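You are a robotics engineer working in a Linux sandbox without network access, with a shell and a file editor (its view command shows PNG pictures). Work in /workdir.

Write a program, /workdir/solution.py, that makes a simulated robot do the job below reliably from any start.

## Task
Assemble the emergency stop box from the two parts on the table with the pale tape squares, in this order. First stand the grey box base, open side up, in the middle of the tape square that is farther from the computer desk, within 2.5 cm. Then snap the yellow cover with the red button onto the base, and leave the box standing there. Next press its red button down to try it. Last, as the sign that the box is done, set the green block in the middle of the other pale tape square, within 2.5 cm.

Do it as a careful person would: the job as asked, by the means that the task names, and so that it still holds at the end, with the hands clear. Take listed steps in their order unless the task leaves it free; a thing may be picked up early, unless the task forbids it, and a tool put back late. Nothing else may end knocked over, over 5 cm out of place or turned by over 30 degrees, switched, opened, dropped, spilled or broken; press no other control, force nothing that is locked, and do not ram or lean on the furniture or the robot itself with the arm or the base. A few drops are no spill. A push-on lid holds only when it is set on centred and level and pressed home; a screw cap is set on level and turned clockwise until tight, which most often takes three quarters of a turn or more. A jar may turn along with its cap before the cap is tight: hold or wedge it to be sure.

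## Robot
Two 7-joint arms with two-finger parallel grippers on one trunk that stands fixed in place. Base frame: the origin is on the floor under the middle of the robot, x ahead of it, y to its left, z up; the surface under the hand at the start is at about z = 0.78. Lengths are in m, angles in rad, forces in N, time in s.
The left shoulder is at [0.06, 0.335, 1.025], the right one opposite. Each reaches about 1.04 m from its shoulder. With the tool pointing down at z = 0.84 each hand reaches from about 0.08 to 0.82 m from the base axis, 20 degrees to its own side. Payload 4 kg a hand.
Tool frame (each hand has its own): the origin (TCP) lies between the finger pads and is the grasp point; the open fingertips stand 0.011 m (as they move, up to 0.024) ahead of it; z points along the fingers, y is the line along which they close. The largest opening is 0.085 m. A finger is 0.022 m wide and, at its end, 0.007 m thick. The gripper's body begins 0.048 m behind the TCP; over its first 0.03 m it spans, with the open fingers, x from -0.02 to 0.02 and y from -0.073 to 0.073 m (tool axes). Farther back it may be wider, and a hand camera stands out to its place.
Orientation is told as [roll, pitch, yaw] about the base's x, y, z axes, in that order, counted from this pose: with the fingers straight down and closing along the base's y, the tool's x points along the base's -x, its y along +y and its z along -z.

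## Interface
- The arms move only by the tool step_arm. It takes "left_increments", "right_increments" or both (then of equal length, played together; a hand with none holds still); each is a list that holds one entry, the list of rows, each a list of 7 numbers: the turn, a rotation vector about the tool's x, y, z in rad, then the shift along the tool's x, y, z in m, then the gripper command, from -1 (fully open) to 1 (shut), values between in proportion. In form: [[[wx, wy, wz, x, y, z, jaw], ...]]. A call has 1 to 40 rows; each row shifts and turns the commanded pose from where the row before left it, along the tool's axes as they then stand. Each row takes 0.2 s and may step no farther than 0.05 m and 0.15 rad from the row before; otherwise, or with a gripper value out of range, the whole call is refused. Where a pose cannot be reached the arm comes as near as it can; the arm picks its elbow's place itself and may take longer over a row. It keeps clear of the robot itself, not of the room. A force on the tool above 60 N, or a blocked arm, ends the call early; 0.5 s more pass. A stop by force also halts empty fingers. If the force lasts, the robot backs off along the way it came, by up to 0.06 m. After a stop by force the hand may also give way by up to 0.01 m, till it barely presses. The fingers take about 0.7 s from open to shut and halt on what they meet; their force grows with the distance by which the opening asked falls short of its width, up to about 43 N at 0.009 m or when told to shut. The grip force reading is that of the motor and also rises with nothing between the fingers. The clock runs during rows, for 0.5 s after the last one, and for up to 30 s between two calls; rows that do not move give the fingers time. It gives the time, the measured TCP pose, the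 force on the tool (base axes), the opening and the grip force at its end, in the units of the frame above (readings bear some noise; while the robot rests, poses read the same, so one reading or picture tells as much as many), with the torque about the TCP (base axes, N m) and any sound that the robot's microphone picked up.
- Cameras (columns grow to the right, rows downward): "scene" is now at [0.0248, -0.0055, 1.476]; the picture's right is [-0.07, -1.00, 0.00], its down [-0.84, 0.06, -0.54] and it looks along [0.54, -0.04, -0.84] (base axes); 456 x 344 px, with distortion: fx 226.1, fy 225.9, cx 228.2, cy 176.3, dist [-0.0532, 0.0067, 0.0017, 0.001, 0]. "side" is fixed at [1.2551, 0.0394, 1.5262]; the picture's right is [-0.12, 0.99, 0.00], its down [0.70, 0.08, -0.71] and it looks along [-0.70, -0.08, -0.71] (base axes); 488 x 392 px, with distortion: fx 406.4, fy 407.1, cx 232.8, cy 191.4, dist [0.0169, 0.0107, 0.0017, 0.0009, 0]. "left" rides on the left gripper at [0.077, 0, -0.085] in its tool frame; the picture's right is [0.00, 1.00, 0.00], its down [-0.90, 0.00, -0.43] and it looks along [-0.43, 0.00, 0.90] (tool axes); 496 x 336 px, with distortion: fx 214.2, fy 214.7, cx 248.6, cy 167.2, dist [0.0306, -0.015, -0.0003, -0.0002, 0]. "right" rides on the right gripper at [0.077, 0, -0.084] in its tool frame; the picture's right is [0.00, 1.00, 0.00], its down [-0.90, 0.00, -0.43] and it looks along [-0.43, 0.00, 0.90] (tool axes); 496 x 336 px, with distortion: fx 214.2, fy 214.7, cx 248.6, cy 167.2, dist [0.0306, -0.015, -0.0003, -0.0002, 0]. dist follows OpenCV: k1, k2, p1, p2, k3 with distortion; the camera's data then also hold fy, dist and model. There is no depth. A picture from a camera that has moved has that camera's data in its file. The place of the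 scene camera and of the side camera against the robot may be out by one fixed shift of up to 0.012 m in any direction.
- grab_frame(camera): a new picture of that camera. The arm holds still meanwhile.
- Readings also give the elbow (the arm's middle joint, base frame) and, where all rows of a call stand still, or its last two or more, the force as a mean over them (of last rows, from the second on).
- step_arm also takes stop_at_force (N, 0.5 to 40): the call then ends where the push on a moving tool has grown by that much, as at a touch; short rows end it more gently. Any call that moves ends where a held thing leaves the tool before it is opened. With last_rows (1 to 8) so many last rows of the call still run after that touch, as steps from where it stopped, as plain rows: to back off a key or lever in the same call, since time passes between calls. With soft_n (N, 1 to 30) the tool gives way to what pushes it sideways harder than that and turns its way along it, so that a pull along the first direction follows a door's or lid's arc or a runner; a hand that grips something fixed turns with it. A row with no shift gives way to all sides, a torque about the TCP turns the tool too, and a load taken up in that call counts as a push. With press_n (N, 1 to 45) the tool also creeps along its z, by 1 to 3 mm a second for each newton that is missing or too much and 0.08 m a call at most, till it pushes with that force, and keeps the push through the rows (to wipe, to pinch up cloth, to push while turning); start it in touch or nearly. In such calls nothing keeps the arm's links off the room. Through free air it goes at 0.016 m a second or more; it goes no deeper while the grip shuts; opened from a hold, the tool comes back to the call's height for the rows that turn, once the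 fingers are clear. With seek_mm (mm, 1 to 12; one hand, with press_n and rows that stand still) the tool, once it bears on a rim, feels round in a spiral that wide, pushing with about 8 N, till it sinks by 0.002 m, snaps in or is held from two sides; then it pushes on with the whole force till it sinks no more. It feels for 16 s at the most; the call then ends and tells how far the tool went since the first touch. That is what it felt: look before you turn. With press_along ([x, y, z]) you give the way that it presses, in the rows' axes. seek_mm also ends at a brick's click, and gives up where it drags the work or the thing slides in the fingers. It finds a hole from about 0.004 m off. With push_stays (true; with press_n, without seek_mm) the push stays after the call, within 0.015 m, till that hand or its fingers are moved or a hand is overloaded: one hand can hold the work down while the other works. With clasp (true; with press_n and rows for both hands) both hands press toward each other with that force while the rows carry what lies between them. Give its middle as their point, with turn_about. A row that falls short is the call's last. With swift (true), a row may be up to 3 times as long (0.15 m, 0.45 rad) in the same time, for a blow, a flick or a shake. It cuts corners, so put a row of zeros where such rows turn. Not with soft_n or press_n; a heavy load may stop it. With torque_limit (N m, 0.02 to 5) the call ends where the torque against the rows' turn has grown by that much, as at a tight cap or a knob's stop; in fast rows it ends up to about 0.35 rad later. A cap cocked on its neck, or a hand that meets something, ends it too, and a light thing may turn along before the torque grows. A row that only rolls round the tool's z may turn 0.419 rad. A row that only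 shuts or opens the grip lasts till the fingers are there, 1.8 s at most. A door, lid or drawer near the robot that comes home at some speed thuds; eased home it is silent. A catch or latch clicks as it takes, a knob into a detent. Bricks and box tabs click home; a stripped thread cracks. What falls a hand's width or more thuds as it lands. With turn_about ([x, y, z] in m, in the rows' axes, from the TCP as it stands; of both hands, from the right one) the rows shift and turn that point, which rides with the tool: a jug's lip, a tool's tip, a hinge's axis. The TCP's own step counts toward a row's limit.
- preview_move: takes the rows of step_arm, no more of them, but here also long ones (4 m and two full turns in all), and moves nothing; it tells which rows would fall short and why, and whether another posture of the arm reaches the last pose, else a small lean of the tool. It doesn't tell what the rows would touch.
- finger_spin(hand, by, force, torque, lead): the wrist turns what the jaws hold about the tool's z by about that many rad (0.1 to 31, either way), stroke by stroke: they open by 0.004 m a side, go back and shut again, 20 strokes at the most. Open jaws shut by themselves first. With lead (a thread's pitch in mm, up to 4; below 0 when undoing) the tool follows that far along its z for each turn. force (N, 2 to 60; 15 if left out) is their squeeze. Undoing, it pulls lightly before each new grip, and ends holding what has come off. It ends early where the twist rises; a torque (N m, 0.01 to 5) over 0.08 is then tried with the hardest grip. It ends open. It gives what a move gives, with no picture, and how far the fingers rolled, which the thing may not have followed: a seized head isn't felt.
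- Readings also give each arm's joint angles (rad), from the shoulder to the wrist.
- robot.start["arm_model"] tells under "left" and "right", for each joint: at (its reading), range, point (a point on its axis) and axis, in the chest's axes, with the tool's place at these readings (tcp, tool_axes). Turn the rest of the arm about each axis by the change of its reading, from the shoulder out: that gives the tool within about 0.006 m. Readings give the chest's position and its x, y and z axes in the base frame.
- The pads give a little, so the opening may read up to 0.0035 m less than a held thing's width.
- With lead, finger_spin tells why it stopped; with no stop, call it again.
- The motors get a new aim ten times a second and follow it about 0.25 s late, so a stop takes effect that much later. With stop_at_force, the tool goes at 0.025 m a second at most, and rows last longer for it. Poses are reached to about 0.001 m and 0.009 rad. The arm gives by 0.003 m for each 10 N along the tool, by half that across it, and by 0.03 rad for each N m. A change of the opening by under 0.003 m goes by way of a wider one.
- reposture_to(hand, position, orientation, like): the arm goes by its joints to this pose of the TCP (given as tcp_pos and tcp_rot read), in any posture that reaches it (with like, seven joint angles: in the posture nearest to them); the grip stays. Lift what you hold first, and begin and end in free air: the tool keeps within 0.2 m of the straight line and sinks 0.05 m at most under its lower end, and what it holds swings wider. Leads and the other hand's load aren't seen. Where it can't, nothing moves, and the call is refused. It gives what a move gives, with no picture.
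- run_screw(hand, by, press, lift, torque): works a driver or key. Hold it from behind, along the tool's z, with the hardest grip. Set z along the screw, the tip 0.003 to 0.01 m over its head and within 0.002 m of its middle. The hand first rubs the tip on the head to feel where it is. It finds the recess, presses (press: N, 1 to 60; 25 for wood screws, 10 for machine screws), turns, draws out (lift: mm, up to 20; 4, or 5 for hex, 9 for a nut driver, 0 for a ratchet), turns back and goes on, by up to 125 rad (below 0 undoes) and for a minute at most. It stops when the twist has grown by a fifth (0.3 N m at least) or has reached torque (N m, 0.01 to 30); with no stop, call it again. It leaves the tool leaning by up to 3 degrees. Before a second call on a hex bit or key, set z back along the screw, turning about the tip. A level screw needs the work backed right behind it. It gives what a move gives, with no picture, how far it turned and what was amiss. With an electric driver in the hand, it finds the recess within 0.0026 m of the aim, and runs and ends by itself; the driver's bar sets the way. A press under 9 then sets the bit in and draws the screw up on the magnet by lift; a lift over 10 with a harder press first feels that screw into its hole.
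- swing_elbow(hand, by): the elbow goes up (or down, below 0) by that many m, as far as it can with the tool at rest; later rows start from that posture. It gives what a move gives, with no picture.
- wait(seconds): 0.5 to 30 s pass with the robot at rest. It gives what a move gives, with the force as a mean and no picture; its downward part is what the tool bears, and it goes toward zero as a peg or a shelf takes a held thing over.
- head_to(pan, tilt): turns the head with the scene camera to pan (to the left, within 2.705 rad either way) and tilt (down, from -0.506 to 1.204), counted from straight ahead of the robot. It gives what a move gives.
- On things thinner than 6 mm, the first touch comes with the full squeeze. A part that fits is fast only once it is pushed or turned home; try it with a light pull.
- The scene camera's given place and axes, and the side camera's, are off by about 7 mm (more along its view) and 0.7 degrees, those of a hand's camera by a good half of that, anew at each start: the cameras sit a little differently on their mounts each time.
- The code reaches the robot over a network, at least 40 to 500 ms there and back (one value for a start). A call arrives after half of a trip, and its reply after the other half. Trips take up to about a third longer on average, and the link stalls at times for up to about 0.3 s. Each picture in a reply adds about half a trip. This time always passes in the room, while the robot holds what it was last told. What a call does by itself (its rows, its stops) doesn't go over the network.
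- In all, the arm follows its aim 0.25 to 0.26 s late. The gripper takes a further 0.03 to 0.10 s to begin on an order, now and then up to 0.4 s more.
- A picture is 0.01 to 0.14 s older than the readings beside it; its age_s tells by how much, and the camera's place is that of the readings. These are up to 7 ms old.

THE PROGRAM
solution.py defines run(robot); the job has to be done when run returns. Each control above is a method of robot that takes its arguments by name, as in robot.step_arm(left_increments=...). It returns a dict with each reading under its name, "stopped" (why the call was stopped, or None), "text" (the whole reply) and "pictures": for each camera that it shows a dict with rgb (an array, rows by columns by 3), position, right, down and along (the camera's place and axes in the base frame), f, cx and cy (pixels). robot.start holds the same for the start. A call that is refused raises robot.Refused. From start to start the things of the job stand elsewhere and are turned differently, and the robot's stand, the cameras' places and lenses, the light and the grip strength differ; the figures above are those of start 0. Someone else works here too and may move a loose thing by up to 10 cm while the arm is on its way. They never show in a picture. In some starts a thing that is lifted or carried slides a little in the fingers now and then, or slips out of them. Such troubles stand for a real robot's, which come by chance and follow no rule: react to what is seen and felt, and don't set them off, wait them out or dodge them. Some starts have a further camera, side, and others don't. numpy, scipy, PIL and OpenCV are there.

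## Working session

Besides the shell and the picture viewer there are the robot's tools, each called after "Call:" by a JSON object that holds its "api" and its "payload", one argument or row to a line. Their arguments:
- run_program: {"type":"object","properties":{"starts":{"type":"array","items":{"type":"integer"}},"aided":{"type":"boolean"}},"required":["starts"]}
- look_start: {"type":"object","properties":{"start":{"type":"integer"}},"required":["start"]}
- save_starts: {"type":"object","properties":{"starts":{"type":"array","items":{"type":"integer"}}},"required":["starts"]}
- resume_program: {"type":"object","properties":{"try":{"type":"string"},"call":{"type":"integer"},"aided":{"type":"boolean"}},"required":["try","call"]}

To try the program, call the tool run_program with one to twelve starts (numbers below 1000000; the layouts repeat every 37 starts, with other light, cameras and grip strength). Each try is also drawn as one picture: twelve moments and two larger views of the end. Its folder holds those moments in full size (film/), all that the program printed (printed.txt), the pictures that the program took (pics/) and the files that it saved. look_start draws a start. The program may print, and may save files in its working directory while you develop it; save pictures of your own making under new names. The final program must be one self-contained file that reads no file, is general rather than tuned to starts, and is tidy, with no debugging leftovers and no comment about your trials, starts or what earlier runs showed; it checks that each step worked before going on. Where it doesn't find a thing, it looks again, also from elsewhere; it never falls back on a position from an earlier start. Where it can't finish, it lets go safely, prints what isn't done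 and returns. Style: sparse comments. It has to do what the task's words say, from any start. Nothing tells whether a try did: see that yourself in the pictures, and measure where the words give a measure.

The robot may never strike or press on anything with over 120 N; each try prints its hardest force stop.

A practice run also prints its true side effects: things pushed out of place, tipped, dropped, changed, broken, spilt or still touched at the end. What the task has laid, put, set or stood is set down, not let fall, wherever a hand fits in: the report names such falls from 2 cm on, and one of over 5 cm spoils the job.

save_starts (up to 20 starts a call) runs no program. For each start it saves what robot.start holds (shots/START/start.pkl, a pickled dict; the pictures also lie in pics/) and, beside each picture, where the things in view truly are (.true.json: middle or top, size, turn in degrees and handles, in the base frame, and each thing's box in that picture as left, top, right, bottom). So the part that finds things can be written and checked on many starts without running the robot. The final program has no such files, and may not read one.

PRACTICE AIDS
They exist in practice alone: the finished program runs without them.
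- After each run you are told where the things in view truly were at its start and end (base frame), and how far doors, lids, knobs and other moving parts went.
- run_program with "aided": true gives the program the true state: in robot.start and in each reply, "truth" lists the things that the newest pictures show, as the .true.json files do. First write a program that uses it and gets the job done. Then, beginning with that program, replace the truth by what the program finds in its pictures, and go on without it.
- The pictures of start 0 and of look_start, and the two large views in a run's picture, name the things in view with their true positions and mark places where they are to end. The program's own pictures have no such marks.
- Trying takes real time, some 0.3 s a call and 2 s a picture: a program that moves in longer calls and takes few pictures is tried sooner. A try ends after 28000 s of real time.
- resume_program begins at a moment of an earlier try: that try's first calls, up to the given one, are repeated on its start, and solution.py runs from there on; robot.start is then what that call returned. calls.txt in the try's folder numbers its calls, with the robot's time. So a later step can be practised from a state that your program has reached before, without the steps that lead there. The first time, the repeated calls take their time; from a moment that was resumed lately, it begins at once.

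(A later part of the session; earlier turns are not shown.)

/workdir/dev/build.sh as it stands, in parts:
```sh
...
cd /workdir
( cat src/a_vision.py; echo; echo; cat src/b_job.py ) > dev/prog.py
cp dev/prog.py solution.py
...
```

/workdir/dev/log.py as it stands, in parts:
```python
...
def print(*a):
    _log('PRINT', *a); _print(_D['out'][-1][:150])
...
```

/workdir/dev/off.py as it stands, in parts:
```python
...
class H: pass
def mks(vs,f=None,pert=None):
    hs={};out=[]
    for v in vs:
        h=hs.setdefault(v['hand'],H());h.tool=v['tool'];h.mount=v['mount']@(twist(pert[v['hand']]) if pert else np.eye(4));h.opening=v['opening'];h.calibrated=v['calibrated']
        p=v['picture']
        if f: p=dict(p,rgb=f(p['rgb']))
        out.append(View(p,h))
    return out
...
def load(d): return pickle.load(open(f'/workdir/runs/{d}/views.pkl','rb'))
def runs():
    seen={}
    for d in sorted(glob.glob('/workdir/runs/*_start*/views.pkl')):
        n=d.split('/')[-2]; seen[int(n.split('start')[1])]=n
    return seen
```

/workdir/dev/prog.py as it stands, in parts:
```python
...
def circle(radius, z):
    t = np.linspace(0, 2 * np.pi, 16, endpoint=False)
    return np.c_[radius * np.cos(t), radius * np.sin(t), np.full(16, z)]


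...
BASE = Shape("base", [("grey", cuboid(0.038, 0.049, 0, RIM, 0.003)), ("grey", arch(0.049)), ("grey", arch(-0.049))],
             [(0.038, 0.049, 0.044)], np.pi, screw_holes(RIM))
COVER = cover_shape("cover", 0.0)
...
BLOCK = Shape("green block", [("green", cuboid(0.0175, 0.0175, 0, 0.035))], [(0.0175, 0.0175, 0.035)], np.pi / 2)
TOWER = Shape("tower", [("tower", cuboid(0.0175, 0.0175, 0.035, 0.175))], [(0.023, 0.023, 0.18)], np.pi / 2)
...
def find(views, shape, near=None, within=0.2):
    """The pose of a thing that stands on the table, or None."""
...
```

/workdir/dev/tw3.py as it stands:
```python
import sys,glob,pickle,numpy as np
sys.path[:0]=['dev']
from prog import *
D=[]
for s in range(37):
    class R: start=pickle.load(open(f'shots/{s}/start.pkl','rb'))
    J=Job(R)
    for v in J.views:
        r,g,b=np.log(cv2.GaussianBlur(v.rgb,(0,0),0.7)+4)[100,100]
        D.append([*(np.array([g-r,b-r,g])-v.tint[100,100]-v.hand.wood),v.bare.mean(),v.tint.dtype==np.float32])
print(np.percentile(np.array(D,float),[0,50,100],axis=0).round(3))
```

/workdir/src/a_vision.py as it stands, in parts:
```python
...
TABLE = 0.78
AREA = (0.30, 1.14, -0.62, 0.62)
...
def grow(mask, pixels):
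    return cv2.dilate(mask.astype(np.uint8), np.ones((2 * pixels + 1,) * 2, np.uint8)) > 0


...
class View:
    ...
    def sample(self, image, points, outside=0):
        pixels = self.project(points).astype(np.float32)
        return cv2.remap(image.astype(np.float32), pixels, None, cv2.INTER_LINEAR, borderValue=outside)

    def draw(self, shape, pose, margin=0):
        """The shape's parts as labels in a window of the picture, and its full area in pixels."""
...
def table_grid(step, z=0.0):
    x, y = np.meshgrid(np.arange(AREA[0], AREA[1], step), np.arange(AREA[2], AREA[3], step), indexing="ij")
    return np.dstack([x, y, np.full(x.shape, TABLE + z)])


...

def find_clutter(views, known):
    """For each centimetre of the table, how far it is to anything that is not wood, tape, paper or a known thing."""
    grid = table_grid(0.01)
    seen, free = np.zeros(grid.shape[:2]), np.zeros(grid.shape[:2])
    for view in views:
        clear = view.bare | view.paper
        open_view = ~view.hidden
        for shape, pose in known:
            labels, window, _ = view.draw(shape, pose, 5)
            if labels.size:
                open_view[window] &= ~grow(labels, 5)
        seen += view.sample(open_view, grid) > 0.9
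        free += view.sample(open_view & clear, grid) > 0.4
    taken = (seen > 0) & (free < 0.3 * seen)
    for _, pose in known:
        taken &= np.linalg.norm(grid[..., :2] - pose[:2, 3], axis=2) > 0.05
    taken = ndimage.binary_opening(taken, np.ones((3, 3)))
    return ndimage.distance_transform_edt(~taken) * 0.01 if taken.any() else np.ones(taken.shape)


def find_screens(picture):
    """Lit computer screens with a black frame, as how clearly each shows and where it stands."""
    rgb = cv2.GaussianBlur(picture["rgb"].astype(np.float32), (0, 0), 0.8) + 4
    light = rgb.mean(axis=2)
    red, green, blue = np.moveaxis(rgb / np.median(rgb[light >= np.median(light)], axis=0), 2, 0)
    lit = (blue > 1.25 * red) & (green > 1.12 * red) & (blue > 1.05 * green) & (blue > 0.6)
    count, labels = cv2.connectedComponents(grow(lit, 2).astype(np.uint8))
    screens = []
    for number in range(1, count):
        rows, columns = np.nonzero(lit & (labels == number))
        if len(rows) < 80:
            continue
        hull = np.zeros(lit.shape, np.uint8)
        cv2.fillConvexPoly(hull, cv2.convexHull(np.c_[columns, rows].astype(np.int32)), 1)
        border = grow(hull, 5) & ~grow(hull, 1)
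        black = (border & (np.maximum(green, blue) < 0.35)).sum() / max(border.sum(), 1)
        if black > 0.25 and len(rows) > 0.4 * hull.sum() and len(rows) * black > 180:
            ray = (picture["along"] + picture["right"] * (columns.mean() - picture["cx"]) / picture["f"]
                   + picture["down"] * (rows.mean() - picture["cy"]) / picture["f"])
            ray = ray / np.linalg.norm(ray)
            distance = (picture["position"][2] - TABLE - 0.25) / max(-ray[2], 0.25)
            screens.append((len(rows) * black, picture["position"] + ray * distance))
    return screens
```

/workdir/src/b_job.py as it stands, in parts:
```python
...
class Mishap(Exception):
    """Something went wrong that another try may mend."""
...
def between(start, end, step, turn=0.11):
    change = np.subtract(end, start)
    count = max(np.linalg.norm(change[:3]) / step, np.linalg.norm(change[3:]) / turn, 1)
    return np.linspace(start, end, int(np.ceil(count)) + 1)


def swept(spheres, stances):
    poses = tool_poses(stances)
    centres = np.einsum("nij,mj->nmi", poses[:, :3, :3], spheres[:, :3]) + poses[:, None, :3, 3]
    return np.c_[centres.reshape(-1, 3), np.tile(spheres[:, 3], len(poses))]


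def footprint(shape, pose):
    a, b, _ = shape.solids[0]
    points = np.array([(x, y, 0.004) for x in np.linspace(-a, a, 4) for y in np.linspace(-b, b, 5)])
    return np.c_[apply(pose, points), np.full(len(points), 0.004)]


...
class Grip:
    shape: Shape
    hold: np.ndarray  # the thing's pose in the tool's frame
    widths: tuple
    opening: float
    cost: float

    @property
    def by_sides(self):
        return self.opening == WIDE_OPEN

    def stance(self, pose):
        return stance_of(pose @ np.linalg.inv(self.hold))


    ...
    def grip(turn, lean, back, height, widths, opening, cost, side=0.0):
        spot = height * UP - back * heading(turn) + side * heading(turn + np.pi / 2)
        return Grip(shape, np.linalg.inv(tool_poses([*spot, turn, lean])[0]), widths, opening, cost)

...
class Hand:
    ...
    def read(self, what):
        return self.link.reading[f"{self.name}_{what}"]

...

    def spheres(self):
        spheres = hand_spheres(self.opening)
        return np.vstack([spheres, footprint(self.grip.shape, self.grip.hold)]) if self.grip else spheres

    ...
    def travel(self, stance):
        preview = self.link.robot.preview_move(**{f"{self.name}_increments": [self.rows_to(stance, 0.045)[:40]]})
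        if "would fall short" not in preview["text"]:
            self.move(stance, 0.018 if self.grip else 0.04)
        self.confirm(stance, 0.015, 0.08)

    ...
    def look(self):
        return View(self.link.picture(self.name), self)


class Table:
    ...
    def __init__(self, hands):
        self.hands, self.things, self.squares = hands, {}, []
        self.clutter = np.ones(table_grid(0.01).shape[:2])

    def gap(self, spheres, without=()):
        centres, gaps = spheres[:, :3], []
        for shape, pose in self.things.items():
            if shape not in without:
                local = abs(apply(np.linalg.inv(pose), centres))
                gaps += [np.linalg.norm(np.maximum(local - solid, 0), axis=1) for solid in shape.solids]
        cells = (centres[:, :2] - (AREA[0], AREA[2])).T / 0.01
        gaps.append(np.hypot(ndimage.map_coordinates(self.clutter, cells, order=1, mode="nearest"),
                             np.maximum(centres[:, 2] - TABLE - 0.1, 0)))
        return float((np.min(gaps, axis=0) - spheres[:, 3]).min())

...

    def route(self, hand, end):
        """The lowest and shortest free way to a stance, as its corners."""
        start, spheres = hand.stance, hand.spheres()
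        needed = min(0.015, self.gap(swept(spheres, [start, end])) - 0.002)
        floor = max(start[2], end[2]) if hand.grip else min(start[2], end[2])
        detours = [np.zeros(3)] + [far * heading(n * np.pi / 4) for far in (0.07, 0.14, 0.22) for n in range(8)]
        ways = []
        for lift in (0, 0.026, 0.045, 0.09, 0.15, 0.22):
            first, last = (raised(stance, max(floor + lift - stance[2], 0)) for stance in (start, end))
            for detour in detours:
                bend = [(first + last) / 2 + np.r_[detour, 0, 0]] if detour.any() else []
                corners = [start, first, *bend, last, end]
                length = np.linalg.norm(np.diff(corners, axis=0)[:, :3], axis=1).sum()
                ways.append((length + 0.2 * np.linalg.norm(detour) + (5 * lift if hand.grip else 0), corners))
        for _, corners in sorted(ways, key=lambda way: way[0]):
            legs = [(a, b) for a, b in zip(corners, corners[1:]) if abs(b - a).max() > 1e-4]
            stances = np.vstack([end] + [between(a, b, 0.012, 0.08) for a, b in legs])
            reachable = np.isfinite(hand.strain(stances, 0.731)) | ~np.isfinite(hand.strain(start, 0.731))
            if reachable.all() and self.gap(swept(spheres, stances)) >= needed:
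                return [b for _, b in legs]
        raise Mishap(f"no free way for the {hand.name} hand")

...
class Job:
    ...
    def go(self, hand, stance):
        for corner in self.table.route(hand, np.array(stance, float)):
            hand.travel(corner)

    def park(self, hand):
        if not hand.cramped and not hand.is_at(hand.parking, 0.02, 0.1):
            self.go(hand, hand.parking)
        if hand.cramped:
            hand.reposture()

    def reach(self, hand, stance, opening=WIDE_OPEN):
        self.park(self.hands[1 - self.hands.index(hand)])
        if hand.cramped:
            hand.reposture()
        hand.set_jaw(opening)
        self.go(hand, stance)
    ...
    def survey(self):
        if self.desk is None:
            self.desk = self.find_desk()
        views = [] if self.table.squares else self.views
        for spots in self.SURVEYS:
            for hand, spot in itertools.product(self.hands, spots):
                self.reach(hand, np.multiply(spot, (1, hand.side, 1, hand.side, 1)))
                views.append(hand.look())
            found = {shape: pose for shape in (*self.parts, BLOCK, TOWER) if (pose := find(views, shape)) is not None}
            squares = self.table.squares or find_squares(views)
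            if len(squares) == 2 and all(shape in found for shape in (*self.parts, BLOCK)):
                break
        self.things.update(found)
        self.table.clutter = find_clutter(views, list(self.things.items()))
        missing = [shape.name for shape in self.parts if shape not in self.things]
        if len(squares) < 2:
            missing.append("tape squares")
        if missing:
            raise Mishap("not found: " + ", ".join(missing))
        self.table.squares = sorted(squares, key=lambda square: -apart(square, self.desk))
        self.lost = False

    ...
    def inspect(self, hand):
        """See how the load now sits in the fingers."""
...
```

```bash
cd /workdir && cat dev/off.py; cat dev/log.py; python3 - <<'EOF'
import cv2,numpy as np,json
ims=[cv2.imread(f'/workdir/runs/022_start370/pics/{n}.png') for n in ('122_left','133_left')]
import glob
print(sorted(glob.glob('/workdir/runs/022_start371/pics/1[1-5]*.png')))
ims+=[cv2.imread(f) for f in sorted(glob.glob('/workdir/runs/022_start371/pics/1[34]*.png'))[-2:]]
cv2.imwrite('/workdir/dev/m2.png',np.vstack([np.hstack(ims[:2]),np.hstack(ims[2:])]))
for n in ('122_left','133_left','135_left'):
    print(json.load(open(f'/workdir/runs/022_start370/pics/{n}.json')))
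EOF
```

```text
import pickle,sys,glob,json,numpy as np,cv2
sys.path.insert(0,'/workdir/dev')
exec(open('/workdir/src/a_vision.py').read())
np.set_printoptions(precision=3,suppress=True,linewidth=200)
LAY=json.load(open('/workdir/dev/layouts.json'))
class H: pass
def mks(vs,f=None,pert=None):
    hs={};out=[]
    for v in vs:
        h=hs.setdefault(v['hand'],H());h.tool=v['tool'];h.mount=v['mount']@(twist(pert[v['hand']]) if pert else np.eye(4));h.opening=v['opening'];h.calibrated=v['calibrated']
        p=v['picture']
        if f: p=dict(p,rgb=f(p['rgb']))
        out.append(View(p,h))
    return out
def mk(v,f=None):
    h=H();h.tool=v['tool'];h.mount=v['mount'];h.opening=v['opening'];h.calibrated=v['calibrated']
    p=v['picture']
    if f: p=dict(p,rgb=f(p['rgb']))
    return View(p,h)
def load(d): return pickle.load(open(f'/workdir/runs/{d}/views.pkl','rb'))
def runs():
    seen={}
    for d in sorted(glob.glob('/workdir/runs/*_start*/views.pkl')):
        n=d.split('/')[-2]; seen[int(n.split('start')[1])]=n
    return seen
import pickle, time, traceback
np.set_printoptions(precision=3, suppress=True, linewidth=200)
_D = dict(truth={}, views=[], link=None, out=[])
_N = {BASE: 'switch box base', COVER: 'switch box cover', BOX: 'switch box base', BLOCK: 'green wooden block', TOWER: 'blue wooden block'}
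_print = print
def _log(*a):
    t = _D['link'].reading['time_s'] if _D['link'] else 0
    _D['out'].append(f"{t:6.1f} " + ' '.join(str(x) for x in a))
def print(*a):
    _log('PRINT', *a); _print(_D['out'][-1][:150])
def _tr(d):
    t = d.get('truth')
    if t: _D['truth'].update({x['name']: x for x in (t['things'] if isinstance(t, dict) else t)})
def _err(shape, pose):
    t = _D['truth'].get(_N[shape])
    if pose is None: return None
    if not t: return pose[:3, 3]
    return np.round(np.r_[(pose[:2, 3] - t['centre'][:2]) * 1000, np.degrees(wrap(yaw_of(pose) - np.radians(t['yaw']), shape.period))], 1), 'tilt', t.get('tilt'), t['centre']
def _picture(self, camera):
    _D['link'] = self
    self.call("wait", seconds=0.5)
    d = self.robot.grab_frame(camera=camera); _tr(d)
    return d["pictures"][camera]
Link.picture = _picture
def _look(self):
    p = self.link.picture(self.name)
    _D['views'].append(dict(t=self.link.reading['time_s'], hand=self.name, picture=p, tool=self.tool, mount=self.mount, opening=self.opening, calibrated=self.calibrated,
                            hold=self.grip and self.grip.hold, held=self.grip and self.grip.shape.name, truth=dict(_D['truth'])))
    return View(p, self)
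Hand.look = _look
def _wrap(owner, name, fmt):
    f = getattr(owner, name) if owner else globals()[name]
    def g(*a, **k):
        r = f(*a, **k); s = fmt(r, *a, **k)
        if s is not None: _log(name, *s)
        return r
    setattr(owner, name, g) if owner else globals().__setitem__(name, g)
_wrap(None, 'find', lambda r, v, sh, *a: (sh.name, f'#{len(_D["views"])-1}', _err(sh, r), r is not None and round(match(v, sh, r), 2)))
_wrap(None, 'fit_standing', lambda r, v, sh, *a: (sh.name, r and _err(sh, r[0]), r and len(r[1][1])))
_wrap(None, 'fit_mount', lambda r, m, *a: ((np.linalg.inv(m) @ r[0])[:3, 3] * 1000, round(r[1], 2)))
_wrap(None, 'fit_held', lambda r, v, sh, g: (sh.name, f'#{len(_D["views"])-1}', None) if r is None else (sh.name, f'#{len(_D["views"])-1}', 'slid', np.round((r - g)[:3, 3] * 1000, 1), cv2.Rodrigues(r[:3, :3] @ g[:3, :3].T)[0].ravel(), _err(sh, v.tool @ r), round(match([v], sh, v.tool @ r), 2)))
_wrap(None, 'find_squares', lambda r, v: r)
_wrap(None, 'find_screens', lambda r, p: r)
_wrap(Table, 'plan', lambda r, T, sh, *a: (sh.name, None) if r is None else (sh.name, r[0].name, r[1].stance(T.things[sh]), r[1].stance(r[2]), r[1].cost))
_wrap(Table, 'route', lambda r, T, h, e: (h.name, len(r), e) + ((np.array(r),) if len(r) > 1 else ()))
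_wrap(Hand, 'set_jaw', lambda r, h, o: (h.name, o, h.opening))
_wrap(Hand, 'lower', lambda r, h: (round(h.load_pose[2, 3] - TABLE, 4),))
_wrap(Hand, 'reposture', lambda r, h: (h.name, h.read('joint angles')))
_wrap(None, 'fit_perched', lambda r, v, sh, p: (is_perched(r), r[:3, 3], r[2, 2]))
_wrap(Job, 'push_home', lambda r, *a: (r,))
_wrap(Job, 'park', lambda r, J, h: (h.name, h.read('joint angles')))
_mv = Hand.move
def _move(self, stance, step=0.04, touch=None):
    try:
        r = _mv(self, stance, step, touch)
    except Mishap as m:
        _log('   move!', self.name, self.stance, self.opening, m); raise
    e = self.stance - stance
    if touch or abs(e[:3]).max() > 0.005 or abs(e[3:]).max() > 0.02 or self.link.reading.get('heard'):
        _log('   move', self.name, touch, r, self.stance, 'err', e, 'F', self.read('wrist_force'), 'q', self.read('joint angles'), self.link.reading.get('heard'))
    return r
Hand.move = _move
_tv = Hand.travel
def _travel(self, stance):
    _pv = self.link.robot.preview_move
    try: _tv(self, stance)
    except Mishap:
        _log('   travel!', self.name, self.stance, stance, self.read('joint angles'), _pv(**{f"{self.name}_increments": [self.rows_to(stance, 0.045)[:40]]})['text']); raise
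Hand.travel = _travel
_m = match
def match(views, shape, pose):
    r = _m(views, shape, pose)
    import sys
    if sys._getframe(1).f_code.co_name == 'pick': _log('preclose', shape.name, f'#{len(_D["views"])-1}', round(r, 2))
    return r
_run = run
def run(robot):
    _tr(robot.start); t0 = time.process_time()
    try:
        _run(robot)
    except Exception:
        _log(traceback.format_exc()); _print(traceback.format_exc()[-600:])
    _log('cpu', time.process_time() - t0)
    open('log.txt', 'w').write('\n'.join(_D['out']) + '\n'); pickle.dump(_D['views'], open('views.pkl', 'wb'))
['/workdir/runs/022_start371/pics/114_right.png', '/workdir/runs/022_start371/pics/121_left.png', '/workdir/runs/022_start371/pics/126_left.png', '/workdir/runs/022_start371/pics/137_left.png', '/workdir/runs/022_start371/pics/139_left.png', '/workdir/runs/022_start371/pics/147_left.png', '/workdir/runs/022_start371/pics/154_right.png']
{'position': [0.5702, -0.2653, 0.9287], 'right': [-1.0, 0.0012, 0.0034], 'down': [0.0007, 0.9883, -0.1528], 'along': [-0.0036, -0.1527, -0.9883], 'f': 214.2, 'cx': 248.6, 'cy': 167.2, 'fy': 214.7, 'dist': [0.0306, -0.015, -0.0003, -0.0002, 0], 'model': 'radial', 'age_s': 0.086}
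{'position': [0.7343, -0.087, 0.947], 'right': [-0.3807, -0.9247, 0.0005], 'down': [-0.9142, 0.3763, -0.1506], 'along': [0.1391, -0.0578, -0.9886], 'f': 214.2, 'cx': 248.6, 'cy': 167.2, 'fy': 214.7, 'dist': [0.0306, -0.015, -0.0003, -0.0002, 0], 'model': 'radial', 'age_s': 0.086}
{'position': [0.7343, -0.0871, 0.947], 'right': [-0.3809, -0.9246, 0.0005], 'down': [-0.9141, 0.3764, -0.1511], 'along': [0.1395, -0.0581, -0.9886], 'f': 214.2, 'cx': 248.6, 'cy': 167.2, 'fy': 214.7, 'dist': [0.0306, -0.015, -0.0003, -0.0002, 0], 'model': 'radial', 'age_s': 0.097}
```

View /workdir/dev/m2.png

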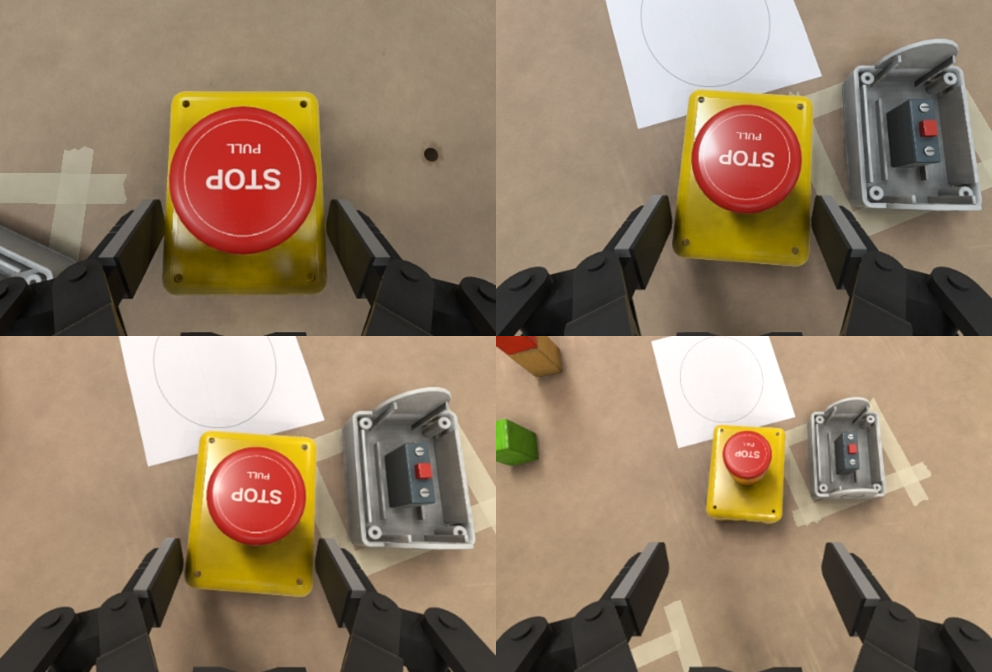

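```bash
cd /workdir && rm -rf src_v3 && cp -r src src_v3 && python3 - <<'EOF'
p='src/a_vision.py';s=open(p).read()
a=s.index('def find_clutter');b=s.index('def find_screens')
s=s[:a]+'''def distance_map(cells, least):
    cells = ndimage.binary_opening(cells, np.ones((least, least)))
    return ndimage.distance_transform_edt(~cells) * 0.01 if cells.any() else np.ones(cells.shape)


def map_table(views, known):
    """For each centimetre of the table, how far it is to unknown things, and how far to paper."""
    grid = table_grid(0.01)
    seen, free, paper = np.zeros((3, *grid.shape[:2]))
    for view in views:
        open_view = ~view.hidden
        for shape, pose in known:
            labels, window, _ = view.draw(shape, pose, 5)
            if labels.size:
                open_view[window] &= ~grow(labels, 5)
        seen += view.sample(open_view, grid) > 0.9
        free += view.sample(open_view & (view.bare | view.paper), grid) > 0.4
        paper += view.sample(open_view & view.paper, grid) > 0.4
    taken = (seen > 0) & (free < 0.3 * seen)
    for _, pose in known:
        taken &= np.linalg.norm(grid[..., :2] - pose[:2, 3], axis=2) > 0.05
    return distance_map(taken, 3), distance_map(paper > 0.3 * seen, 4)


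def read_map(distances, points):
    return ndimage.map_coordinates(distances, (points[:, :2] - (AREA[0], AREA[2])).T / 0.01, order=1, mode="nearest")


'''+s[b:]
open(p,'w').write(s)
p='src/b_job.py';s=open(p).read()
s=s.replace('''        self.clutter = np.ones(table_grid(0.01).shape[:2])
''','''        self.clutter = self.paper = np.ones(table_grid(0.01).shape[:2])
''')
s=s.replace('''        cells = (centres[:, :2] - (AREA[0], AREA[2])).T / 0.01
        gaps.append(np.hypot(ndimage.map_coordinates(self.clutter, cells, order=1, mode="nearest"),
                             np.maximum(centres[:, 2] - TABLE - 0.1, 0)))
''','''        gaps.append(np.hypot(read_map(self.clutter, centres), np.maximum(centres[:, 2] - TABLE - 0.1, 0)))
''')
s=s.replace('''    def route(self, hand, end):''','''    def near_paper(self, grip, stance):
        return read_map(self.paper, swept(footprint(grip.shape, grip.hold), stance)).min() < 0.03

    def route(self, hand, end):''')
s=s.replace('''        for corner in self.table.route(hand, np.array(stance, float)):
            hand.travel(corner)
''','''        for corner in self.table.route(hand, np.array(stance, float)):
            if hand.grip:
                self.pass_paper(hand, corner)
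            hand.travel(corner)

    def pass_paper(self, hand, end):
        """A load that slides down in the fingers would drag paper along, so go in short stages there and look."""
        for stance in between(hand.stance, end, 0.025, 0.3)[1:-1]:
            if self.table.near_paper(hand.grip, stance):
                hand.travel(stance)
                self.inspect(hand)
                if hand.clearance < 0.004:
                    raise Mishap(f"the {hand.grip.shape.name} has slid down to the table")
''')
s=s.replace('''    def spheres(self):
''','''    @property
    def clearance(self):
        foot = footprint(self.grip.shape, self.load_pose)
        return (foot[:, 2] - foot[:, 3]).min() - TABLE

    def spheres(self):
''')
s=s.replace("self.table.clutter = find_clutter(views, list(self.things.items()))","self.table.clutter, self.table.paper = map_table(views, list(self.things.items()))")
open(p,'w').write(s)
EOF
grep -n "find_clutter" -r dev/*.py src | head; cat dev/build.sh
```

```text
dev/prog.py:493:def find_clutter(views, known):
dev/prog.py:965:        self.table.clutter = find_clutter(views, list(self.things.items()))
dev/prog_old.py:483:def find_clutter(views, known):
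dev/prog_old.py:954:        self.table.clutter = find_clutter(views, list(self.things.items()))
dev/tv.py:31:        cl=find_clutter(S,K)
#!/bin/bash
cd /workdir
( cat src/a_vision.py; echo; echo; cat src/b_job.py ) > dev/prog.py
cp dev/prog.py solution.py
for f in "$@"; do ( echo; echo; cat $f ) >> solution.py; done
python -m py_compile solution.py && wc -l solution.py
```

```bash
cd /workdir && sed -i 's/between(hand.stance, end, 0.025, 0.3)\[1:-1\]/between(hand.stance, end, 0.025, 0.3)[:-1]/' src/b_job.py && cat > dev/tpaper.py <<'EOF'
exec(open('/workdir/dev/off.py').read())
H.wood=None
R=runs();tiles=[]
keys=sorted(R)[-60:]
for k in keys:
    vs=load(R[k])[:4]
    try:
        import json
        # first views of the survey
        V=mks(vs)
    except Exception as e: print(k,e);continue
    known=[(s,p) for s in (BASE,COVER,BLOCK,TOWER) if (p:=find(V,s)) is not None]
    cl,pa=map_table(V,known)
    g=table_grid(0.01);m=pa==0
    n,lab=cv2.connectedComponents(m.astype(np.uint8))
    print(k,[(int((lab==i).sum()),g[lab==i][:,:2].mean(0).round(2).tolist()) for i in range(1,n)],flush=True)
    im=np.full(m.shape+(3,),200,np.uint8);im[cl==0]=(60,60,60);im[m]=(255,255,255)
    for s,p in known: cv2.circle(im,(int((p[1,3]-AREA[2])*100),int((p[0,3]-AREA[0])*100)),3,(0,0,255),-1)
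    tiles.append(np.pad(im[::-1,::-1],((1,1),(1,1),(0,0))))
while len(tiles)%10: tiles.append(0*tiles[0])
cv2.imwrite('/workdir/dev/m1.png',np.vstack([np.hstack(tiles[i:i+10]) for i in range(0,len(tiles),10)]))
EOF
timeout 560 python3 dev/tpaper.py
```

```text
0 [(240, [0.82, -0.08])]
3 [(225, [0.93, 0.02])]
6 [(240, [0.93, 0.02])]
7 [(268, [0.88, 0.07])]
8 [(240, [0.87, -0.04])]
9 [(16, [0.64, -0.47]), (225, [0.87, 0.07])]
10 [(20, [0.69, -0.47]), (254, [0.93, 0.07])]
12 [(16, [0.69, -0.53]), (225, [0.92, 0.02])]
13 [(225, [0.88, 0.02])]
15 [(225, [0.93, 0.07])]
16 [(16, [0.71, -0.58]), (223, [0.93, -0.03])]
17 [(233, [0.88, -0.03])]
20 [(16, [0.71, -0.58]), (225, [0.93, -0.03])]
25 [(240, [0.87, 0.06])]
31 [(255, [0.98, -0.03])]
35 [(239, [0.97, 0.02])]
38 [(221, [0.82, -0.09])]
39 [(223, [0.93, 0.02])]
41 [(16, [0.64, -0.48]), (240, [0.87, 0.06])]
42 [(235, [0.93, 0.02])]
44 [(16, [0.64, -0.48]), (249, [0.88, 0.06])]
46 [(248, [0.88, 0.06])]
47 [(16, [0.7, -0.48]), (239, [0.92, 0.06])]
48 [(225, [0.93, 0.06])]
49 [(231, [0.92, 0.02])]
51 [(264, [0.98, 0.01])]
54 [(230, [0.88, -0.04])]
55 [(239, [0.92, -0.04])]
93 [(225, [0.92, 0.06])]
95 [(16, [0.7, -0.47]), (239, [0.93, 0.07])]
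96 [(252, [0.87, 0.02])]
97 [(254, [0.93, -0.03])]
98 [(253, [0.93, -0.04])]
100 [(16, [0.7, -0.48]), (232, [0.92, 0.07])]
101 [(225, [0.87, -0.03])]
102 [(240, [0.93, 0.02])]
103 [(16, [0.7, -0.54]), (238, [0.93, 0.02])]
104 [(16, [0.7, -0.6]), (240, [0.93, -0.03])]
106 [(225, [0.93, 0.01])]
107 [(239, [0.93, 0.01])]
108 [(237, [0.88, -0.03])]
110 [(225, [0.93, -0.03])]
134 [(264, [0.93, -0.03])]
171 [(239, [0.93, -0.04])]
```

```bash
cd /workdir && dev/build.sh dev/log.py && python3 dev/tw3.py | tail -3
```

```text
1389 solution.py
[[-0.004 -0.007 -0.014  0.272  1.   ]
 [-0.001 -0.001  0.005  0.671  1.   ]
 [ 0.001  0.004  0.054  0.815  1.   ]]
```

Call:
{"api": "run_program", "payload": {
  "starts": [370,371]
}}

```text
start 370: the program ran to its end; ended at 338 s after 240 calls; force stops 0; side effects: none; picture: runs/023_start370/film.png
truly, at the start (base frame, m): switch box base middle [0.518, -0.04, 0.802], turned -148.0 degrees; near tape square top [0.731, -0.213, 0.78], turned 0.0 degrees; red stop button middle [0.57, -0.27, 0.845], slid to 0.0 (shut 0.0, open 0.004); green wooden block middle [0.899, 0.188, 0.797], turned -136.0 degrees; far tape square top [0.568, 0.095, 0.78], turned 0.0 degrees; switch box cover middle [0.57, -0.27, 0.803], turned 0.0 degrees; contact actuator middle [0.518, -0.04, 0.808], slid to -0.0 (shut 0.0, open 0.004); orange wooden block middle [0.527, -0.606, 0.802], turned -7.0 degrees; white wooden block middle [0.591, -0.604, 0.802], turned 5.0 degrees
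truly, at the end (base frame, m): switch box base middle [0.727, -0.209, 0.802], turned -113.0 degrees; near tape square top [0.731, -0.213, 0.78], turned 0.0 degrees; red stop button middle [0.727, -0.209, 0.859], slid to 0.0044 (shut 0.0, open 0.004); green wooden block middle [0.569, 0.098, 0.797], turned 169.0 degrees; far tape square top [0.568, 0.095, 0.78], turned 0.0 degrees; orange wooden block middle [0.527, -0.606, 0.802], turned -7.0 degrees; white wooden block middle [0.591, -0.604, 0.802], turned 5.0 degrees; yellow wooden block middle [0.525, -0.676, 0.802], turned 4.0 degrees; block tray middle [0.605, -0.64, 0.793], turned 0.0 degrees; yellow wooden block middle [0.76, -0.515, 0.797], turned 22.0 degrees; switch box cover middle [0.727, -0.209, 0.822], turned 68.0 degrees
truly, parts that move: red stop button slides from 0 (shut) to 4 (open) mm: 0 at the start, 0 to 4.5 on the way, 4.4 at the end; contact actuator slides from 0 (shut) to 4 (open) mm: -0 at the start, -0 to -0 on the way, -0 at the end; pendant enabling bar slides from 0 (shut) to 2 (open) mm: -0 at the start, -0 to -0 on the way, -0 at the end; pendant store key slides from 0 (shut) to 2 (open) mm: -0 at the start, -0 to -0 on the way, -0 at the end; pendant speed key slides from 0 (shut) to 2 (open) mm: -0 at the start, -0 to -0 on the way, -0 at the end; pendant run key slides from 0 (shut) to 2 (open) mm: -0 at the start, -0 to -0 on the way, -0 at the end; pendant home key slides from 0 (shut) to 2 (open) mm: -0 at the start, -0 to -0 on the way, -0 at the end; pendant clear key slides from 0 (shut) to 2 (open) mm: -0 at the start, -0 to -0 on the way, -0 at the end
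 116.8 PRINT Trying again: the base is not held as it should be
 338.2 PRINT The job is done.

start 371: the program ran to its end; ended at 350 s after 249 calls; force stops 0; side effects: none; picture: runs/023_start371/film.png
truly, at the start (base frame, m): switch box base middle [0.626, -0.081, 0.802], turned 74.0 degrees; near tape square top [0.731, -0.213, 0.78], turned 0.0 degrees; red stop button middle [0.57, -0.27, 0.845], slid to 0.0 (shut 0.0, open 0.004); green wooden block middle [0.884, 0.136, 0.797], turned -9.0 degrees; far tape square top [0.568, 0.095, 0.78], turned 0.0 degrees; switch box cover middle [0.57, -0.27, 0.803], turned 0.0 degrees; contact actuator middle [0.626, -0.081, 0.808], slid to -0.0 (shut 0.0, open 0.004); orange wooden block middle [0.527, -0.606, 0.802], turned -7.0 degrees
truly, at the end (base frame, m): switch box base middle [0.726, -0.209, 0.802], turned 67.0 degrees; near tape square top [0.731, -0.213, 0.78], turned 0.0 degrees; red stop button middle [0.726, -0.209, 0.859], slid to 0.0045 (shut 0.0, open 0.004); green wooden block middle [0.568, 0.097, 0.797], turned -60.0 degrees; far tape square top [0.568, 0.095, 0.78], turned 0.0 degrees; orange wooden block middle [0.527, -0.606, 0.802], turned -7.0 degrees; white wooden block middle [0.591, -0.604, 0.802], turned 5.0 degrees; yellow wooden block middle [0.525, -0.676, 0.802], turned 4.0 degrees; block tray middle [0.605, -0.64, 0.793], turned 0.0 degrees; yellow wooden block middle [0.76, -0.515, 0.797], turned 22.0 degrees; switch box cover middle [0.726, -0.209, 0.822], turned 68.0 degrees
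truly, parts that move: red stop button slides from 0 (shut) to 4 (open) mm: 0 at the start, 0 to 4.5 on the way, 4.5 at the end; contact actuator slides from 0 (shut) to 4 (open) mm: -0 at the start, -0 to -0 on the way, -0 at the end; pendant enabling bar slides from 0 (shut) to 2 (open) mm: -0 at the start, -0 to -0 on the way, -0 at the end; pendant store key slides from 0 (shut) to 2 (open) mm: -0 at the start, -0 to -0 on the way, -0 at the end; pendant speed key slides from 0 (shut) to 2 (open) mm: -0 at the start, -0 to -0 on the way, -0 at the end
 109.9 PRINT Trying again: the base is not between the fingers
 188.8 PRINT Trying again: the cover has slid down to the table
 349.5 PRINT The job is done.
```

```bash
cd /workdir && for s in 370 371; do echo == $s; grep -v "^ *[0-9.]* \(find \|park\|set_jaw\|fit_standing\)" runs/023_start$s/log.txt | awk '$1>90 || /^ *\[/' | cut -c1-190 | head -75; done; python3 dev/paper.py 023_start371 | tail -22
```

```text
== 370
  94.8 route left 1 [ 0.486  0.011  0.915 -1.009  0.7  ]
 106.1    move left 3 False [ 0.512 -0.032  0.805 -1.005  0.7  ] err [-0.001 -0.001  0.002  0.004  0.   ] F [-0.4, -0.2, -0.2] q [-0.11, 1.035, -0.972, 2.018, -0.894, -0.445, 1.684] None
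 108.1 preclose base #11 0.93
 111.6 route left 2 [ 0.719 -0.206  0.821 -0.393  0.7  ] [[ 0.512 -0.032  0.821 -1.014  0.699]
 [ 0.719 -0.206  0.821 -0.393  0.7  ]]
 116.8 fit_held base #12 None
 116.8 PRINT Trying again: the base is not held as it should be
 124.0 plan base right [ 0.652 -0.14   0.803 -0.442  0.5  ] [ 0.719 -0.206  0.803 -0.393  0.5  ] 0.0
 135.0 reposture left [-0.218, 0.302, 0.12, 1.388, -0.035, 1.449, 0.333]
 135.0 route right 1 [ 0.607 -0.119  0.915 -0.442  0.5  ]
 147.3    move right 3 False [ 0.653 -0.141  0.802 -0.438  0.505] err [ 0.001 -0.001 -0.001  0.003  0.005] F [0.6, 0.0, -0.5] q [0.314, 0.867, -0.316, 1.566, 1.101, 0.724, -1.784] None
 149.3 preclose base #15 0.93
 152.7 route right 2 [ 0.719 -0.206  0.821 -0.393  0.5  ] [[ 0.651 -0.14   0.821 -0.445  0.504]
 [ 0.719 -0.206  0.821 -0.393  0.5  ]]
 156.1 fit_held base #16 slid [-0.2 -0.1  0.9] [ 0.002 -0.001 -0.004] [ 0.678 -0.161  0.796] 0.91
 159.2 fit_held base #17 slid [-0. -0.  0.] [0.001 0.    0.   ] [ 0.694 -0.177  0.796] 0.91
 162.2 fit_held base #18 slid [-0. -0. -0.] [ 0.    -0.001  0.   ] [ 0.712 -0.194  0.798] 0.91
 165.2 fit_held base #19 slid [-0. -0.  0.] [ 0.    -0.001  0.   ] [ 0.728 -0.209  0.797] 0.92
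 169.3    move right 2.5 True [ 0.719 -0.206  0.803 -0.402  0.504] err [ 0.    -0.001  0.011 -0.003 -0.002] F [0.8, 0.0, 1.2] q [0.141, 0.922, -0.351, 1.438, 1.073, 0.693, -1.527] None
 170.5 lower -0.0007
 175.4 plan cover left [ 0.57  -0.251  0.815 -1.571  0.6  ] [ 0.71  -0.203  0.834 -0.396  0.6  ] 0.7999999999999998
 175.4 route right 1 [ 0.48 -0.46  1.08  0.    0.  ]
 179.1 route left 1 [ 0.57  -0.201  0.915 -1.571  0.6  ]
 194.0    move left 3 False [ 0.57  -0.25   0.815 -1.571  0.601] err [ 0.     0.001 -0.     0.001  0.001] F [-0.2, 0.3, -0.3] q [0.475, 1.157, -0.522, 0.951, -0.012, 0.716, 0.969] None
 195.2 preclose cover #22 0.83
 198.6 route left 3 [ 0.718 -0.082  0.833 -0.396  0.6  ] [[ 0.569 -0.249  0.833 -1.571  0.601]
 [ 0.643  0.055  0.833 -0.983  0.601]
 [ 0.718 -0.082  0.833 -0.396  0.6  ]]
 206.8 fit_held cover #23 slid [ 3.  -0.   1.6] [0.    0.025 0.   ] [ 0.681 -0.002  0.8  ] 0.82
 210.1 fit_held cover #24 slid [-4.3 -0.2  1.2] [ 0.002 -0.056  0.002] [ 0.69  -0.016  0.795] 0.82
 213.3 fit_held cover #25 slid [ 0.  -0.   0.1] [0.001 0.002 0.001] [ 0.702 -0.034  0.796] 0.81
 216.7 fit_held cover #26 slid [-0.  -0.1 -0.2] [ 0.    -0.003  0.001] [ 0.714 -0.053  0.795] 0.81
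 219.7 fit_held cover #27 slid [ 2.6 -0.   0.1] [ 0.     0.025 -0.   ] [ 0.727 -0.072  0.797] 0.79
 222.8 fit_held cover #28 slid [ 0.  0. -0.] [0. 0. 0.] [ 0.738 -0.09   0.796] 0.78
 228.8 fit_held cover #29 slid [-1.  -0.   0.5] [ 0.    -0.013 -0.   ] [ 0.726 -0.209  0.838] 0.83
 235.2    move left 6 False [ 0.707 -0.202  0.841 -0.389  0.614] err [-0.    -0.001  0.     0.006 -0.004] F [-0.9, -0.5, -0.8] q [0.932, 1.136, 0.485, 0.852, -0.312, 0.637, -0.257] None
 238.6    move left 12 True [ 0.707 -0.203  0.836 -0.389  0.625] err [ 0.    -0.     0.017 -0.     0.011] F [0.4, 0.1, 0.8] q [0.939, 1.14, 0.487, 0.871, -0.307, 0.606, -0.262] snap
 239.8 push_home True
 244.5 route left 1 [0.48 0.46 1.08 0.   0.  ]
 249.8    move left None False [0.475 0.461 1.079 0.002 0.007] err [-0.005  0.001 -0.001  0.002  0.007] F [0.0, -0.3, 1.2] q [0.164, 0.326, 0.688, 1.421, -0.216, 1.466, 0.517] None
 249.8 route right 1 [ 0.694 -0.205  0.971 -0.     0.45 ]
 253.5 route right 1 [ 0.725 -0.21   0.948 -0.002  0.3  ]
 265.9    move right 12 True [ 0.726 -0.209  0.905 -0.002  0.298] err [ 0.001  0.001  0.017  0.    -0.002] F [0.2, -0.2, 1.2] q [-0.094, 0.881, -0.654, 1.166, 0.698, 1.004, -0.616] click
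 269.1 route right 1 [ 0.694 -0.205  0.971 -0.     0.45 ]
 271.5 route right 1 [ 0.48 -0.46  1.08  0.    0.  ]
 274.9 route left 1 [0.54  0.094 0.979 0.2   0.45 ]
 278.9 find_squares [0.569 0.097 0.   ]
 278.9 plan green block left [0.898 0.191 0.809 0.485 0.85 ] [ 0.565  0.098  0.809 -0.138  0.85 ] 3.1000000000000005
 281.5 route left 1 [0.854 0.168 0.915 0.485 0.85 ]
 286.2 plan green block left [0.895 0.186 0.809 0.56  1.   ] [ 0.564  0.098  0.809 -0.2    1.   ] 2.2
 286.2 route left 1 [0.852 0.159 0.915 0.56  1.   ]
 297.4    move left 3 False [0.894 0.187 0.808 0.583 1.   ] err [-0.     0.001 -0.001  0.003  0.   ] F [-0.2, 0.6, -0.3] q [0.71, 1.426, 0.937, 0.794, 0.035, 0.627, -1.319] None
 300.3 preclose green block #36 0.88
 303.9 route left 2 [ 0.564  0.098  0.827 -0.2    1.   ] [[ 0.895  0.186  0.827  0.583  0.998]
 [ 0.564  0.098  0.827 -0.2    1.   ]]
 311.1 fit_held green block #37 slid [-2.5 -0.  -0.5] [ 0.     0.025 -0.   ] [0.569 0.097 0.798] 0.9
 315.1    move left 2.5 True [ 0.566  0.099  0.811 -0.196  0.975] err [-0.001  0.001  0.012 -0.001  0.001] F [0.5, -0.3, 0.7] q [1.272, 1.117, 0.944, 2.323, 0.159, -0.866, -1.035] None
 316.2 lower 0.0002
 331.2 reposture left [-0.229, 0.307, 0.108, 1.379, -0.031, 1.461, 0.333]
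 331.2 route right 1 [ 0.695 -0.205  0.971 -0.     0.45 ]
 335.0 route right 1 [ 0.48 -0.46  1.08  0.    0.  ]
 338.2 PRINT The job is done.
 338.2 cpu 40.764139347000004
== 371
 106.9    move right 3 False [ 0.618 -0.075  0.801 -0.278  0.499] err [ 0.001  0.004 -0.002  0.002 -0.001] F [-0.4, 0.6, 0.4] q [0.454, 0.841, -0.271, 1.613, 1.087, 0.667, -1.758] None
 109.9 preclose base #11 0.24
 109.9 PRINT Trying again: the base is not between the fingers
 113.2 plan base right [ 0.616 -0.078  0.803 -0.279  0.5  ] [ 0.719 -0.206  0.803 -0.393  0.5  ] 0.0
 113.2 route right 1 [ 0.568 -0.065  0.915 -0.279  0.5  ]
 116.4 plan base right [ 0.557 -0.056  0.803 -0.316  0.5  ] [ 0.719 -0.206  0.803 -0.393  0.5  ] 0.0
 116.4 route right 1 [ 0.51  -0.04   0.915 -0.316  0.5  ]
 126.6    move right 3 False [ 0.557 -0.054  0.803 -0.32   0.497] err [-0.001  0.001  0.    -0.005 -0.003] F [0.5, -1.5, -0.7] q [0.56, 0.792, -0.269, 1.723, 1.108, 0.702, -1.95] None
 128.8 preclose base #14 0.95
 132.6 route right 2 [ 0.719 -0.206  0.821 -0.393  0.5  ] [[ 0.558 -0.056  0.821 -0.309  0.497]
 [ 0.719 -0.206  0.821 -0.393  0.5  ]]
 137.6 fit_held base #15 slid [0.6 0.2 0.9] [-0.001  0.001  0.004] [ 0.675 -0.161  0.798] 0.92
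 140.8 fit_held base #16 slid [ 0.  0. -0.] [0. 0. 0.] [ 0.693 -0.177  0.798] 0.91
 144.0 fit_held base #17 slid [ 0. -0. -0.] [0. 0. 0.] [ 0.712 -0.193  0.797] 0.92
 147.3 fit_held base #18 slid [ 0.  0. -0.] [ 0.    -0.001 -0.   ] [ 0.728 -0.21   0.798] 0.92
 150.5    move right 2.5 True [ 0.718 -0.207  0.803 -0.395  0.497] err [ 0.001 -0.002  0.012  0.    -0.002] F [0.4, 0.8, 0.9] q [0.166, 0.908, -0.291, 1.445, 1.007, 0.651, -1.482] None
 151.7 lower -0.0
 157.4 plan cover left [ 0.57  -0.251  0.815 -1.574  0.6  ] [ 0.709 -0.203  0.834 -0.396  0.6  ] 0.7999999999999998
 157.4 route right 1 [ 0.48 -0.46  1.08  0.    0.  ]
 161.2 route left 1 [ 0.57  -0.201  0.915 -1.574  0.6  ]
 173.8    move left 3 False [ 0.569 -0.249  0.814 -1.573  0.597] err [-0.001  0.001 -0.001 -0.    -0.003] F [-0.1, -0.6, 0.3] q [0.538, 1.124, -0.344, 0.962, -0.248, 0.724, 1.096] None
 176.7 preclose cover #21 0.85
 180.3 route left 3 [ 0.717 -0.082  0.833 -0.396  0.6  ] [[ 0.57  -0.251  0.833 -1.571  0.606]
 [ 0.643  0.053  0.833 -0.984  0.603]
 [ 0.717 -0.082  0.833 -0.396  0.6  ]]
 188.8 fit_held cover #22 slid [-2.  -0.  25.5] [0. 0. 0.] [ 0.688 -0.007  0.778] 0.76
 188.8 PRINT Trying again: the cover has slid down to the table
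 190.9 fit_held cover #23 slid [-0.   0.   0.5] [0. 0. 0.] [ 0.688 -0.008  0.778] 0.76
 192.8    move left 2.5 True [ 0.665  0.016  0.835 -0.816  0.602] err [-0.     0.     0.01  -0.    -0.002] F [-0.8, 1.1, 0.5] q [0.237, 0.819, -0.213, 1.573, -0.456, 0.241, 0.892] None
 194.0 lower -0.0025
 198.8 plan cover left [ 0.673  0.006  0.815 -0.914  0.6  ] [ 0.709 -0.203  0.834 -0.396  0.6  ] 0.7999999999999998
 198.8 route left 1 [ 0.642  0.046  0.915 -0.914  0.6  ]
 210.1    move left 3 False [ 0.674  0.005  0.815 -0.915  0.604] err [ 0.001 -0.001 -0.    -0.001  0.004] F [-0.3, -0.5, -1.0] q [0.188, 0.895, -0.281, 1.499, -0.408, 0.279, 0.972] None
 214.0 preclose cover #26 0.85
 217.6 route left 2 [ 0.717 -0.082  0.833 -0.396  0.6  ] [[ 0.717 -0.082  0.834 -0.396  0.6  ]
 [ 0.717 -0.082  0.833 -0.396  0.6  ]]
 220.0 fit_held cover #27 slid [0.3 0.2 0.2] [-0.001  0.019  0.001] [ 0.685 -0.009  0.799] 0.83
 223.3 fit_held cover #28 slid [1.5 0.  0. ] [-0.     0.012  0.   ] [ 0.7   -0.031  0.8  ] 0.83
 226.8 fit_held cover #29 slid [0.  0.  0.5] [0. 0. 0.] [ 0.711 -0.051  0.799] 0.83
 230.3 fit_held cover #30 slid [0. 0. 0.] [0. 0. 0.] [ 0.724 -0.07   0.799] 0.82
 234.9 fit_held cover #31 slid [-0.  -0.  -0.5] [0. 0. 0.] [ 0.734 -0.09   0.801] 0.81
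 237.9 fit_held cover #32 slid [0. 0. 0.] [0. 0. 0.] [ 0.737 -0.09   0.798] 0.81
 244.2 fit_held cover #33 slid [-1.  0. -0.] [ 0.    -0.013 -0.   ] [ 0.726 -0.211  0.838] 0.84
 250.8    move left 6 False [ 0.709 -0.204  0.84  -0.387  0.584] err [-0.001 -0.001  0.001  0.003  0.003] F [0.4, 0.5, -0.8] q [0.953, 1.176, 0.606, 0.782, -0.457, 0.73, -0.202] None
 254.5    move left 12 True [ 0.71  -0.203  0.835 -0.387  0.592] err [0.001 0.001 0.017 0.    0.008] F [-0.7, 1.1, 0.0] q [0.96, 1.183, 0.621, 0.796, -0.482, 0.71, -0.19] snap
 255.7 push_home True
 262.2 route left 1 [0.48 0.46 1.08 0.   0.  ]
 267.6 route right 1 [ 0.694 -0.208  0.966 -0.     0.45 ]
 271.5 route right 1 [ 0.724 -0.21   0.948 -0.002  0.3  ]
 283.6    move right 12 True [ 0.725 -0.208  0.905 -0.001  0.3  ] err [0.001 0.001 0.017 0.001 0.   ] F [-1.1, -0.7, 1.6] q [-0.073, 0.866, -0.604, 1.171, 0.651, 0.984, -0.592] click
 287.1 route right 1 [ 0.694 -0.208  0.966 -0.     0.45 ]
 289.7 route right 1 [ 0.48 -0.46  1.08  0.    0.  ]
 293.3 route left 1 [0.536 0.09  0.973 0.2   0.45 ]
 297.6 find_squares [0.568 0.097 0.   ]
 297.6 plan green block left [ 0.886  0.142  0.809 -0.34   0.7  ] [ 0.566  0.1    0.809 -1.047  0.7  ] 0.3999999999999999
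 300.6 route left 1 [ 0.839  0.159  0.915 -0.34   0.7  ]
 304.3 plan green block left [ 0.881  0.137  0.809 -0.16   0.7  ] [ 0.566  0.1    0.809 -1.047  0.7  ] 0.3999999999999999
 304.3 route left 1 [ 0.831  0.145  0.915 -0.16   0.7  ]
 315.0    move left 3 False [ 0.881  0.137  0.809 -0.159  0.7  ] err [0.001 0.    0.    0.001 0.   ] F [-0.2, 0.0, -0.5] q [0.347, 1.115, 0.237, 1.019, -0.342, 0.335, 0.124] None
 316.2 preclose green block #40 0.93
 319.6 route left 1 [ 0.566  0.1    0.827 -1.047  0.7  ]
 325.4 fit_held green block #41 slid [-4.  0.  4.] [0. 0. 0.] [0.567 0.1   0.793] 0.98
 329.8    move left 2.5 True [ 0.567  0.099  0.81  -1.053  0.704] err [ 0.    -0.001  0.008 -0.     0.   ] F [0.8, 0.0, 0.8] q [-0.365, 0.923, -0.764, 1.963, 0.141, -0.002, 0.88] None
 331.1 lower -0.0043
 337.9 route left 1 [0.48 0.46 1.08 0.   0.  ]
 341.8 route right 1 [ 0.694 -0.208  0.966 -0.     0.45 ]
 345.9 route right 1 [ 0.48 -0.46  1.08  0.    0.  ]
 349.5    move right None False [ 0.482 -0.454  1.079  0.009  0.009] err [ 0.002  0.006 -0.001  0.009  0.009] F [-0.8, 0.0, -1.1] q [-0.815, 0.407, -0.805, 1.368, 0.286, 1.48, 0.037] None
 349.5 PRINT The job is done.
 349.5 cpu 42.691393108999996
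000_right.png centre 0.817 -0.099 size 0.138 0.126 angle 90.0 fill 0.79
026_right.png centre 0.826 -0.084 size 0.144 0.144 angle -0.0 fill 0.98
031_right.png centre 0.827 -0.083 size 0.142 0.142 angle 90.0 fill 0.99
056_right.png centre 0.798 -0.112 size 0.096 0.096 angle 90.0 fill 0.64
061_right.png centre 0.825 -0.088 size 0.144 0.146 angle -0.0 fill 0.90
065_right.png centre 0.790 -0.087 size 0.076 0.142 angle 90.0 fill 0.82
070_right.png centre 0.788 -0.045 size 0.072 0.058 angle 90.0 fill 0.87
084_right.png centre 0.790 -0.085 size 0.076 0.142 angle 90.0 fill 0.78
112_right.png centre 0.824 -0.096 size 0.144 0.128 angle 90.0 fill 0.81
116_right.png centre 0.824 -0.100 size 0.120 0.144 angle 0.0 fill 0.80
124_right.png centre 0.825 -0.087 size 0.142 0.142 angle 90.0 fill 1.00
147_left.png centre 0.806 -0.063 size 0.205 0.080 angle 46.7 fill 0.57
149_left.png centre 0.806 -0.064 size 0.205 0.080 angle 46.7 fill 0.56
170_left.png centre 0.811 -0.056 size 0.195 0.077 angle 52.6 fill 0.60
222_right.png centre 0.826 -0.085 size 0.144 0.142 angle 90.0 fill 1.00
235_right.png centre 0.826 -0.085 size 0.144 0.142 angle 90.0 fill 1.00
279_right.png centre 0.826 -0.086 size 0.144 0.144 angle 90.0 fill 0.99
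```

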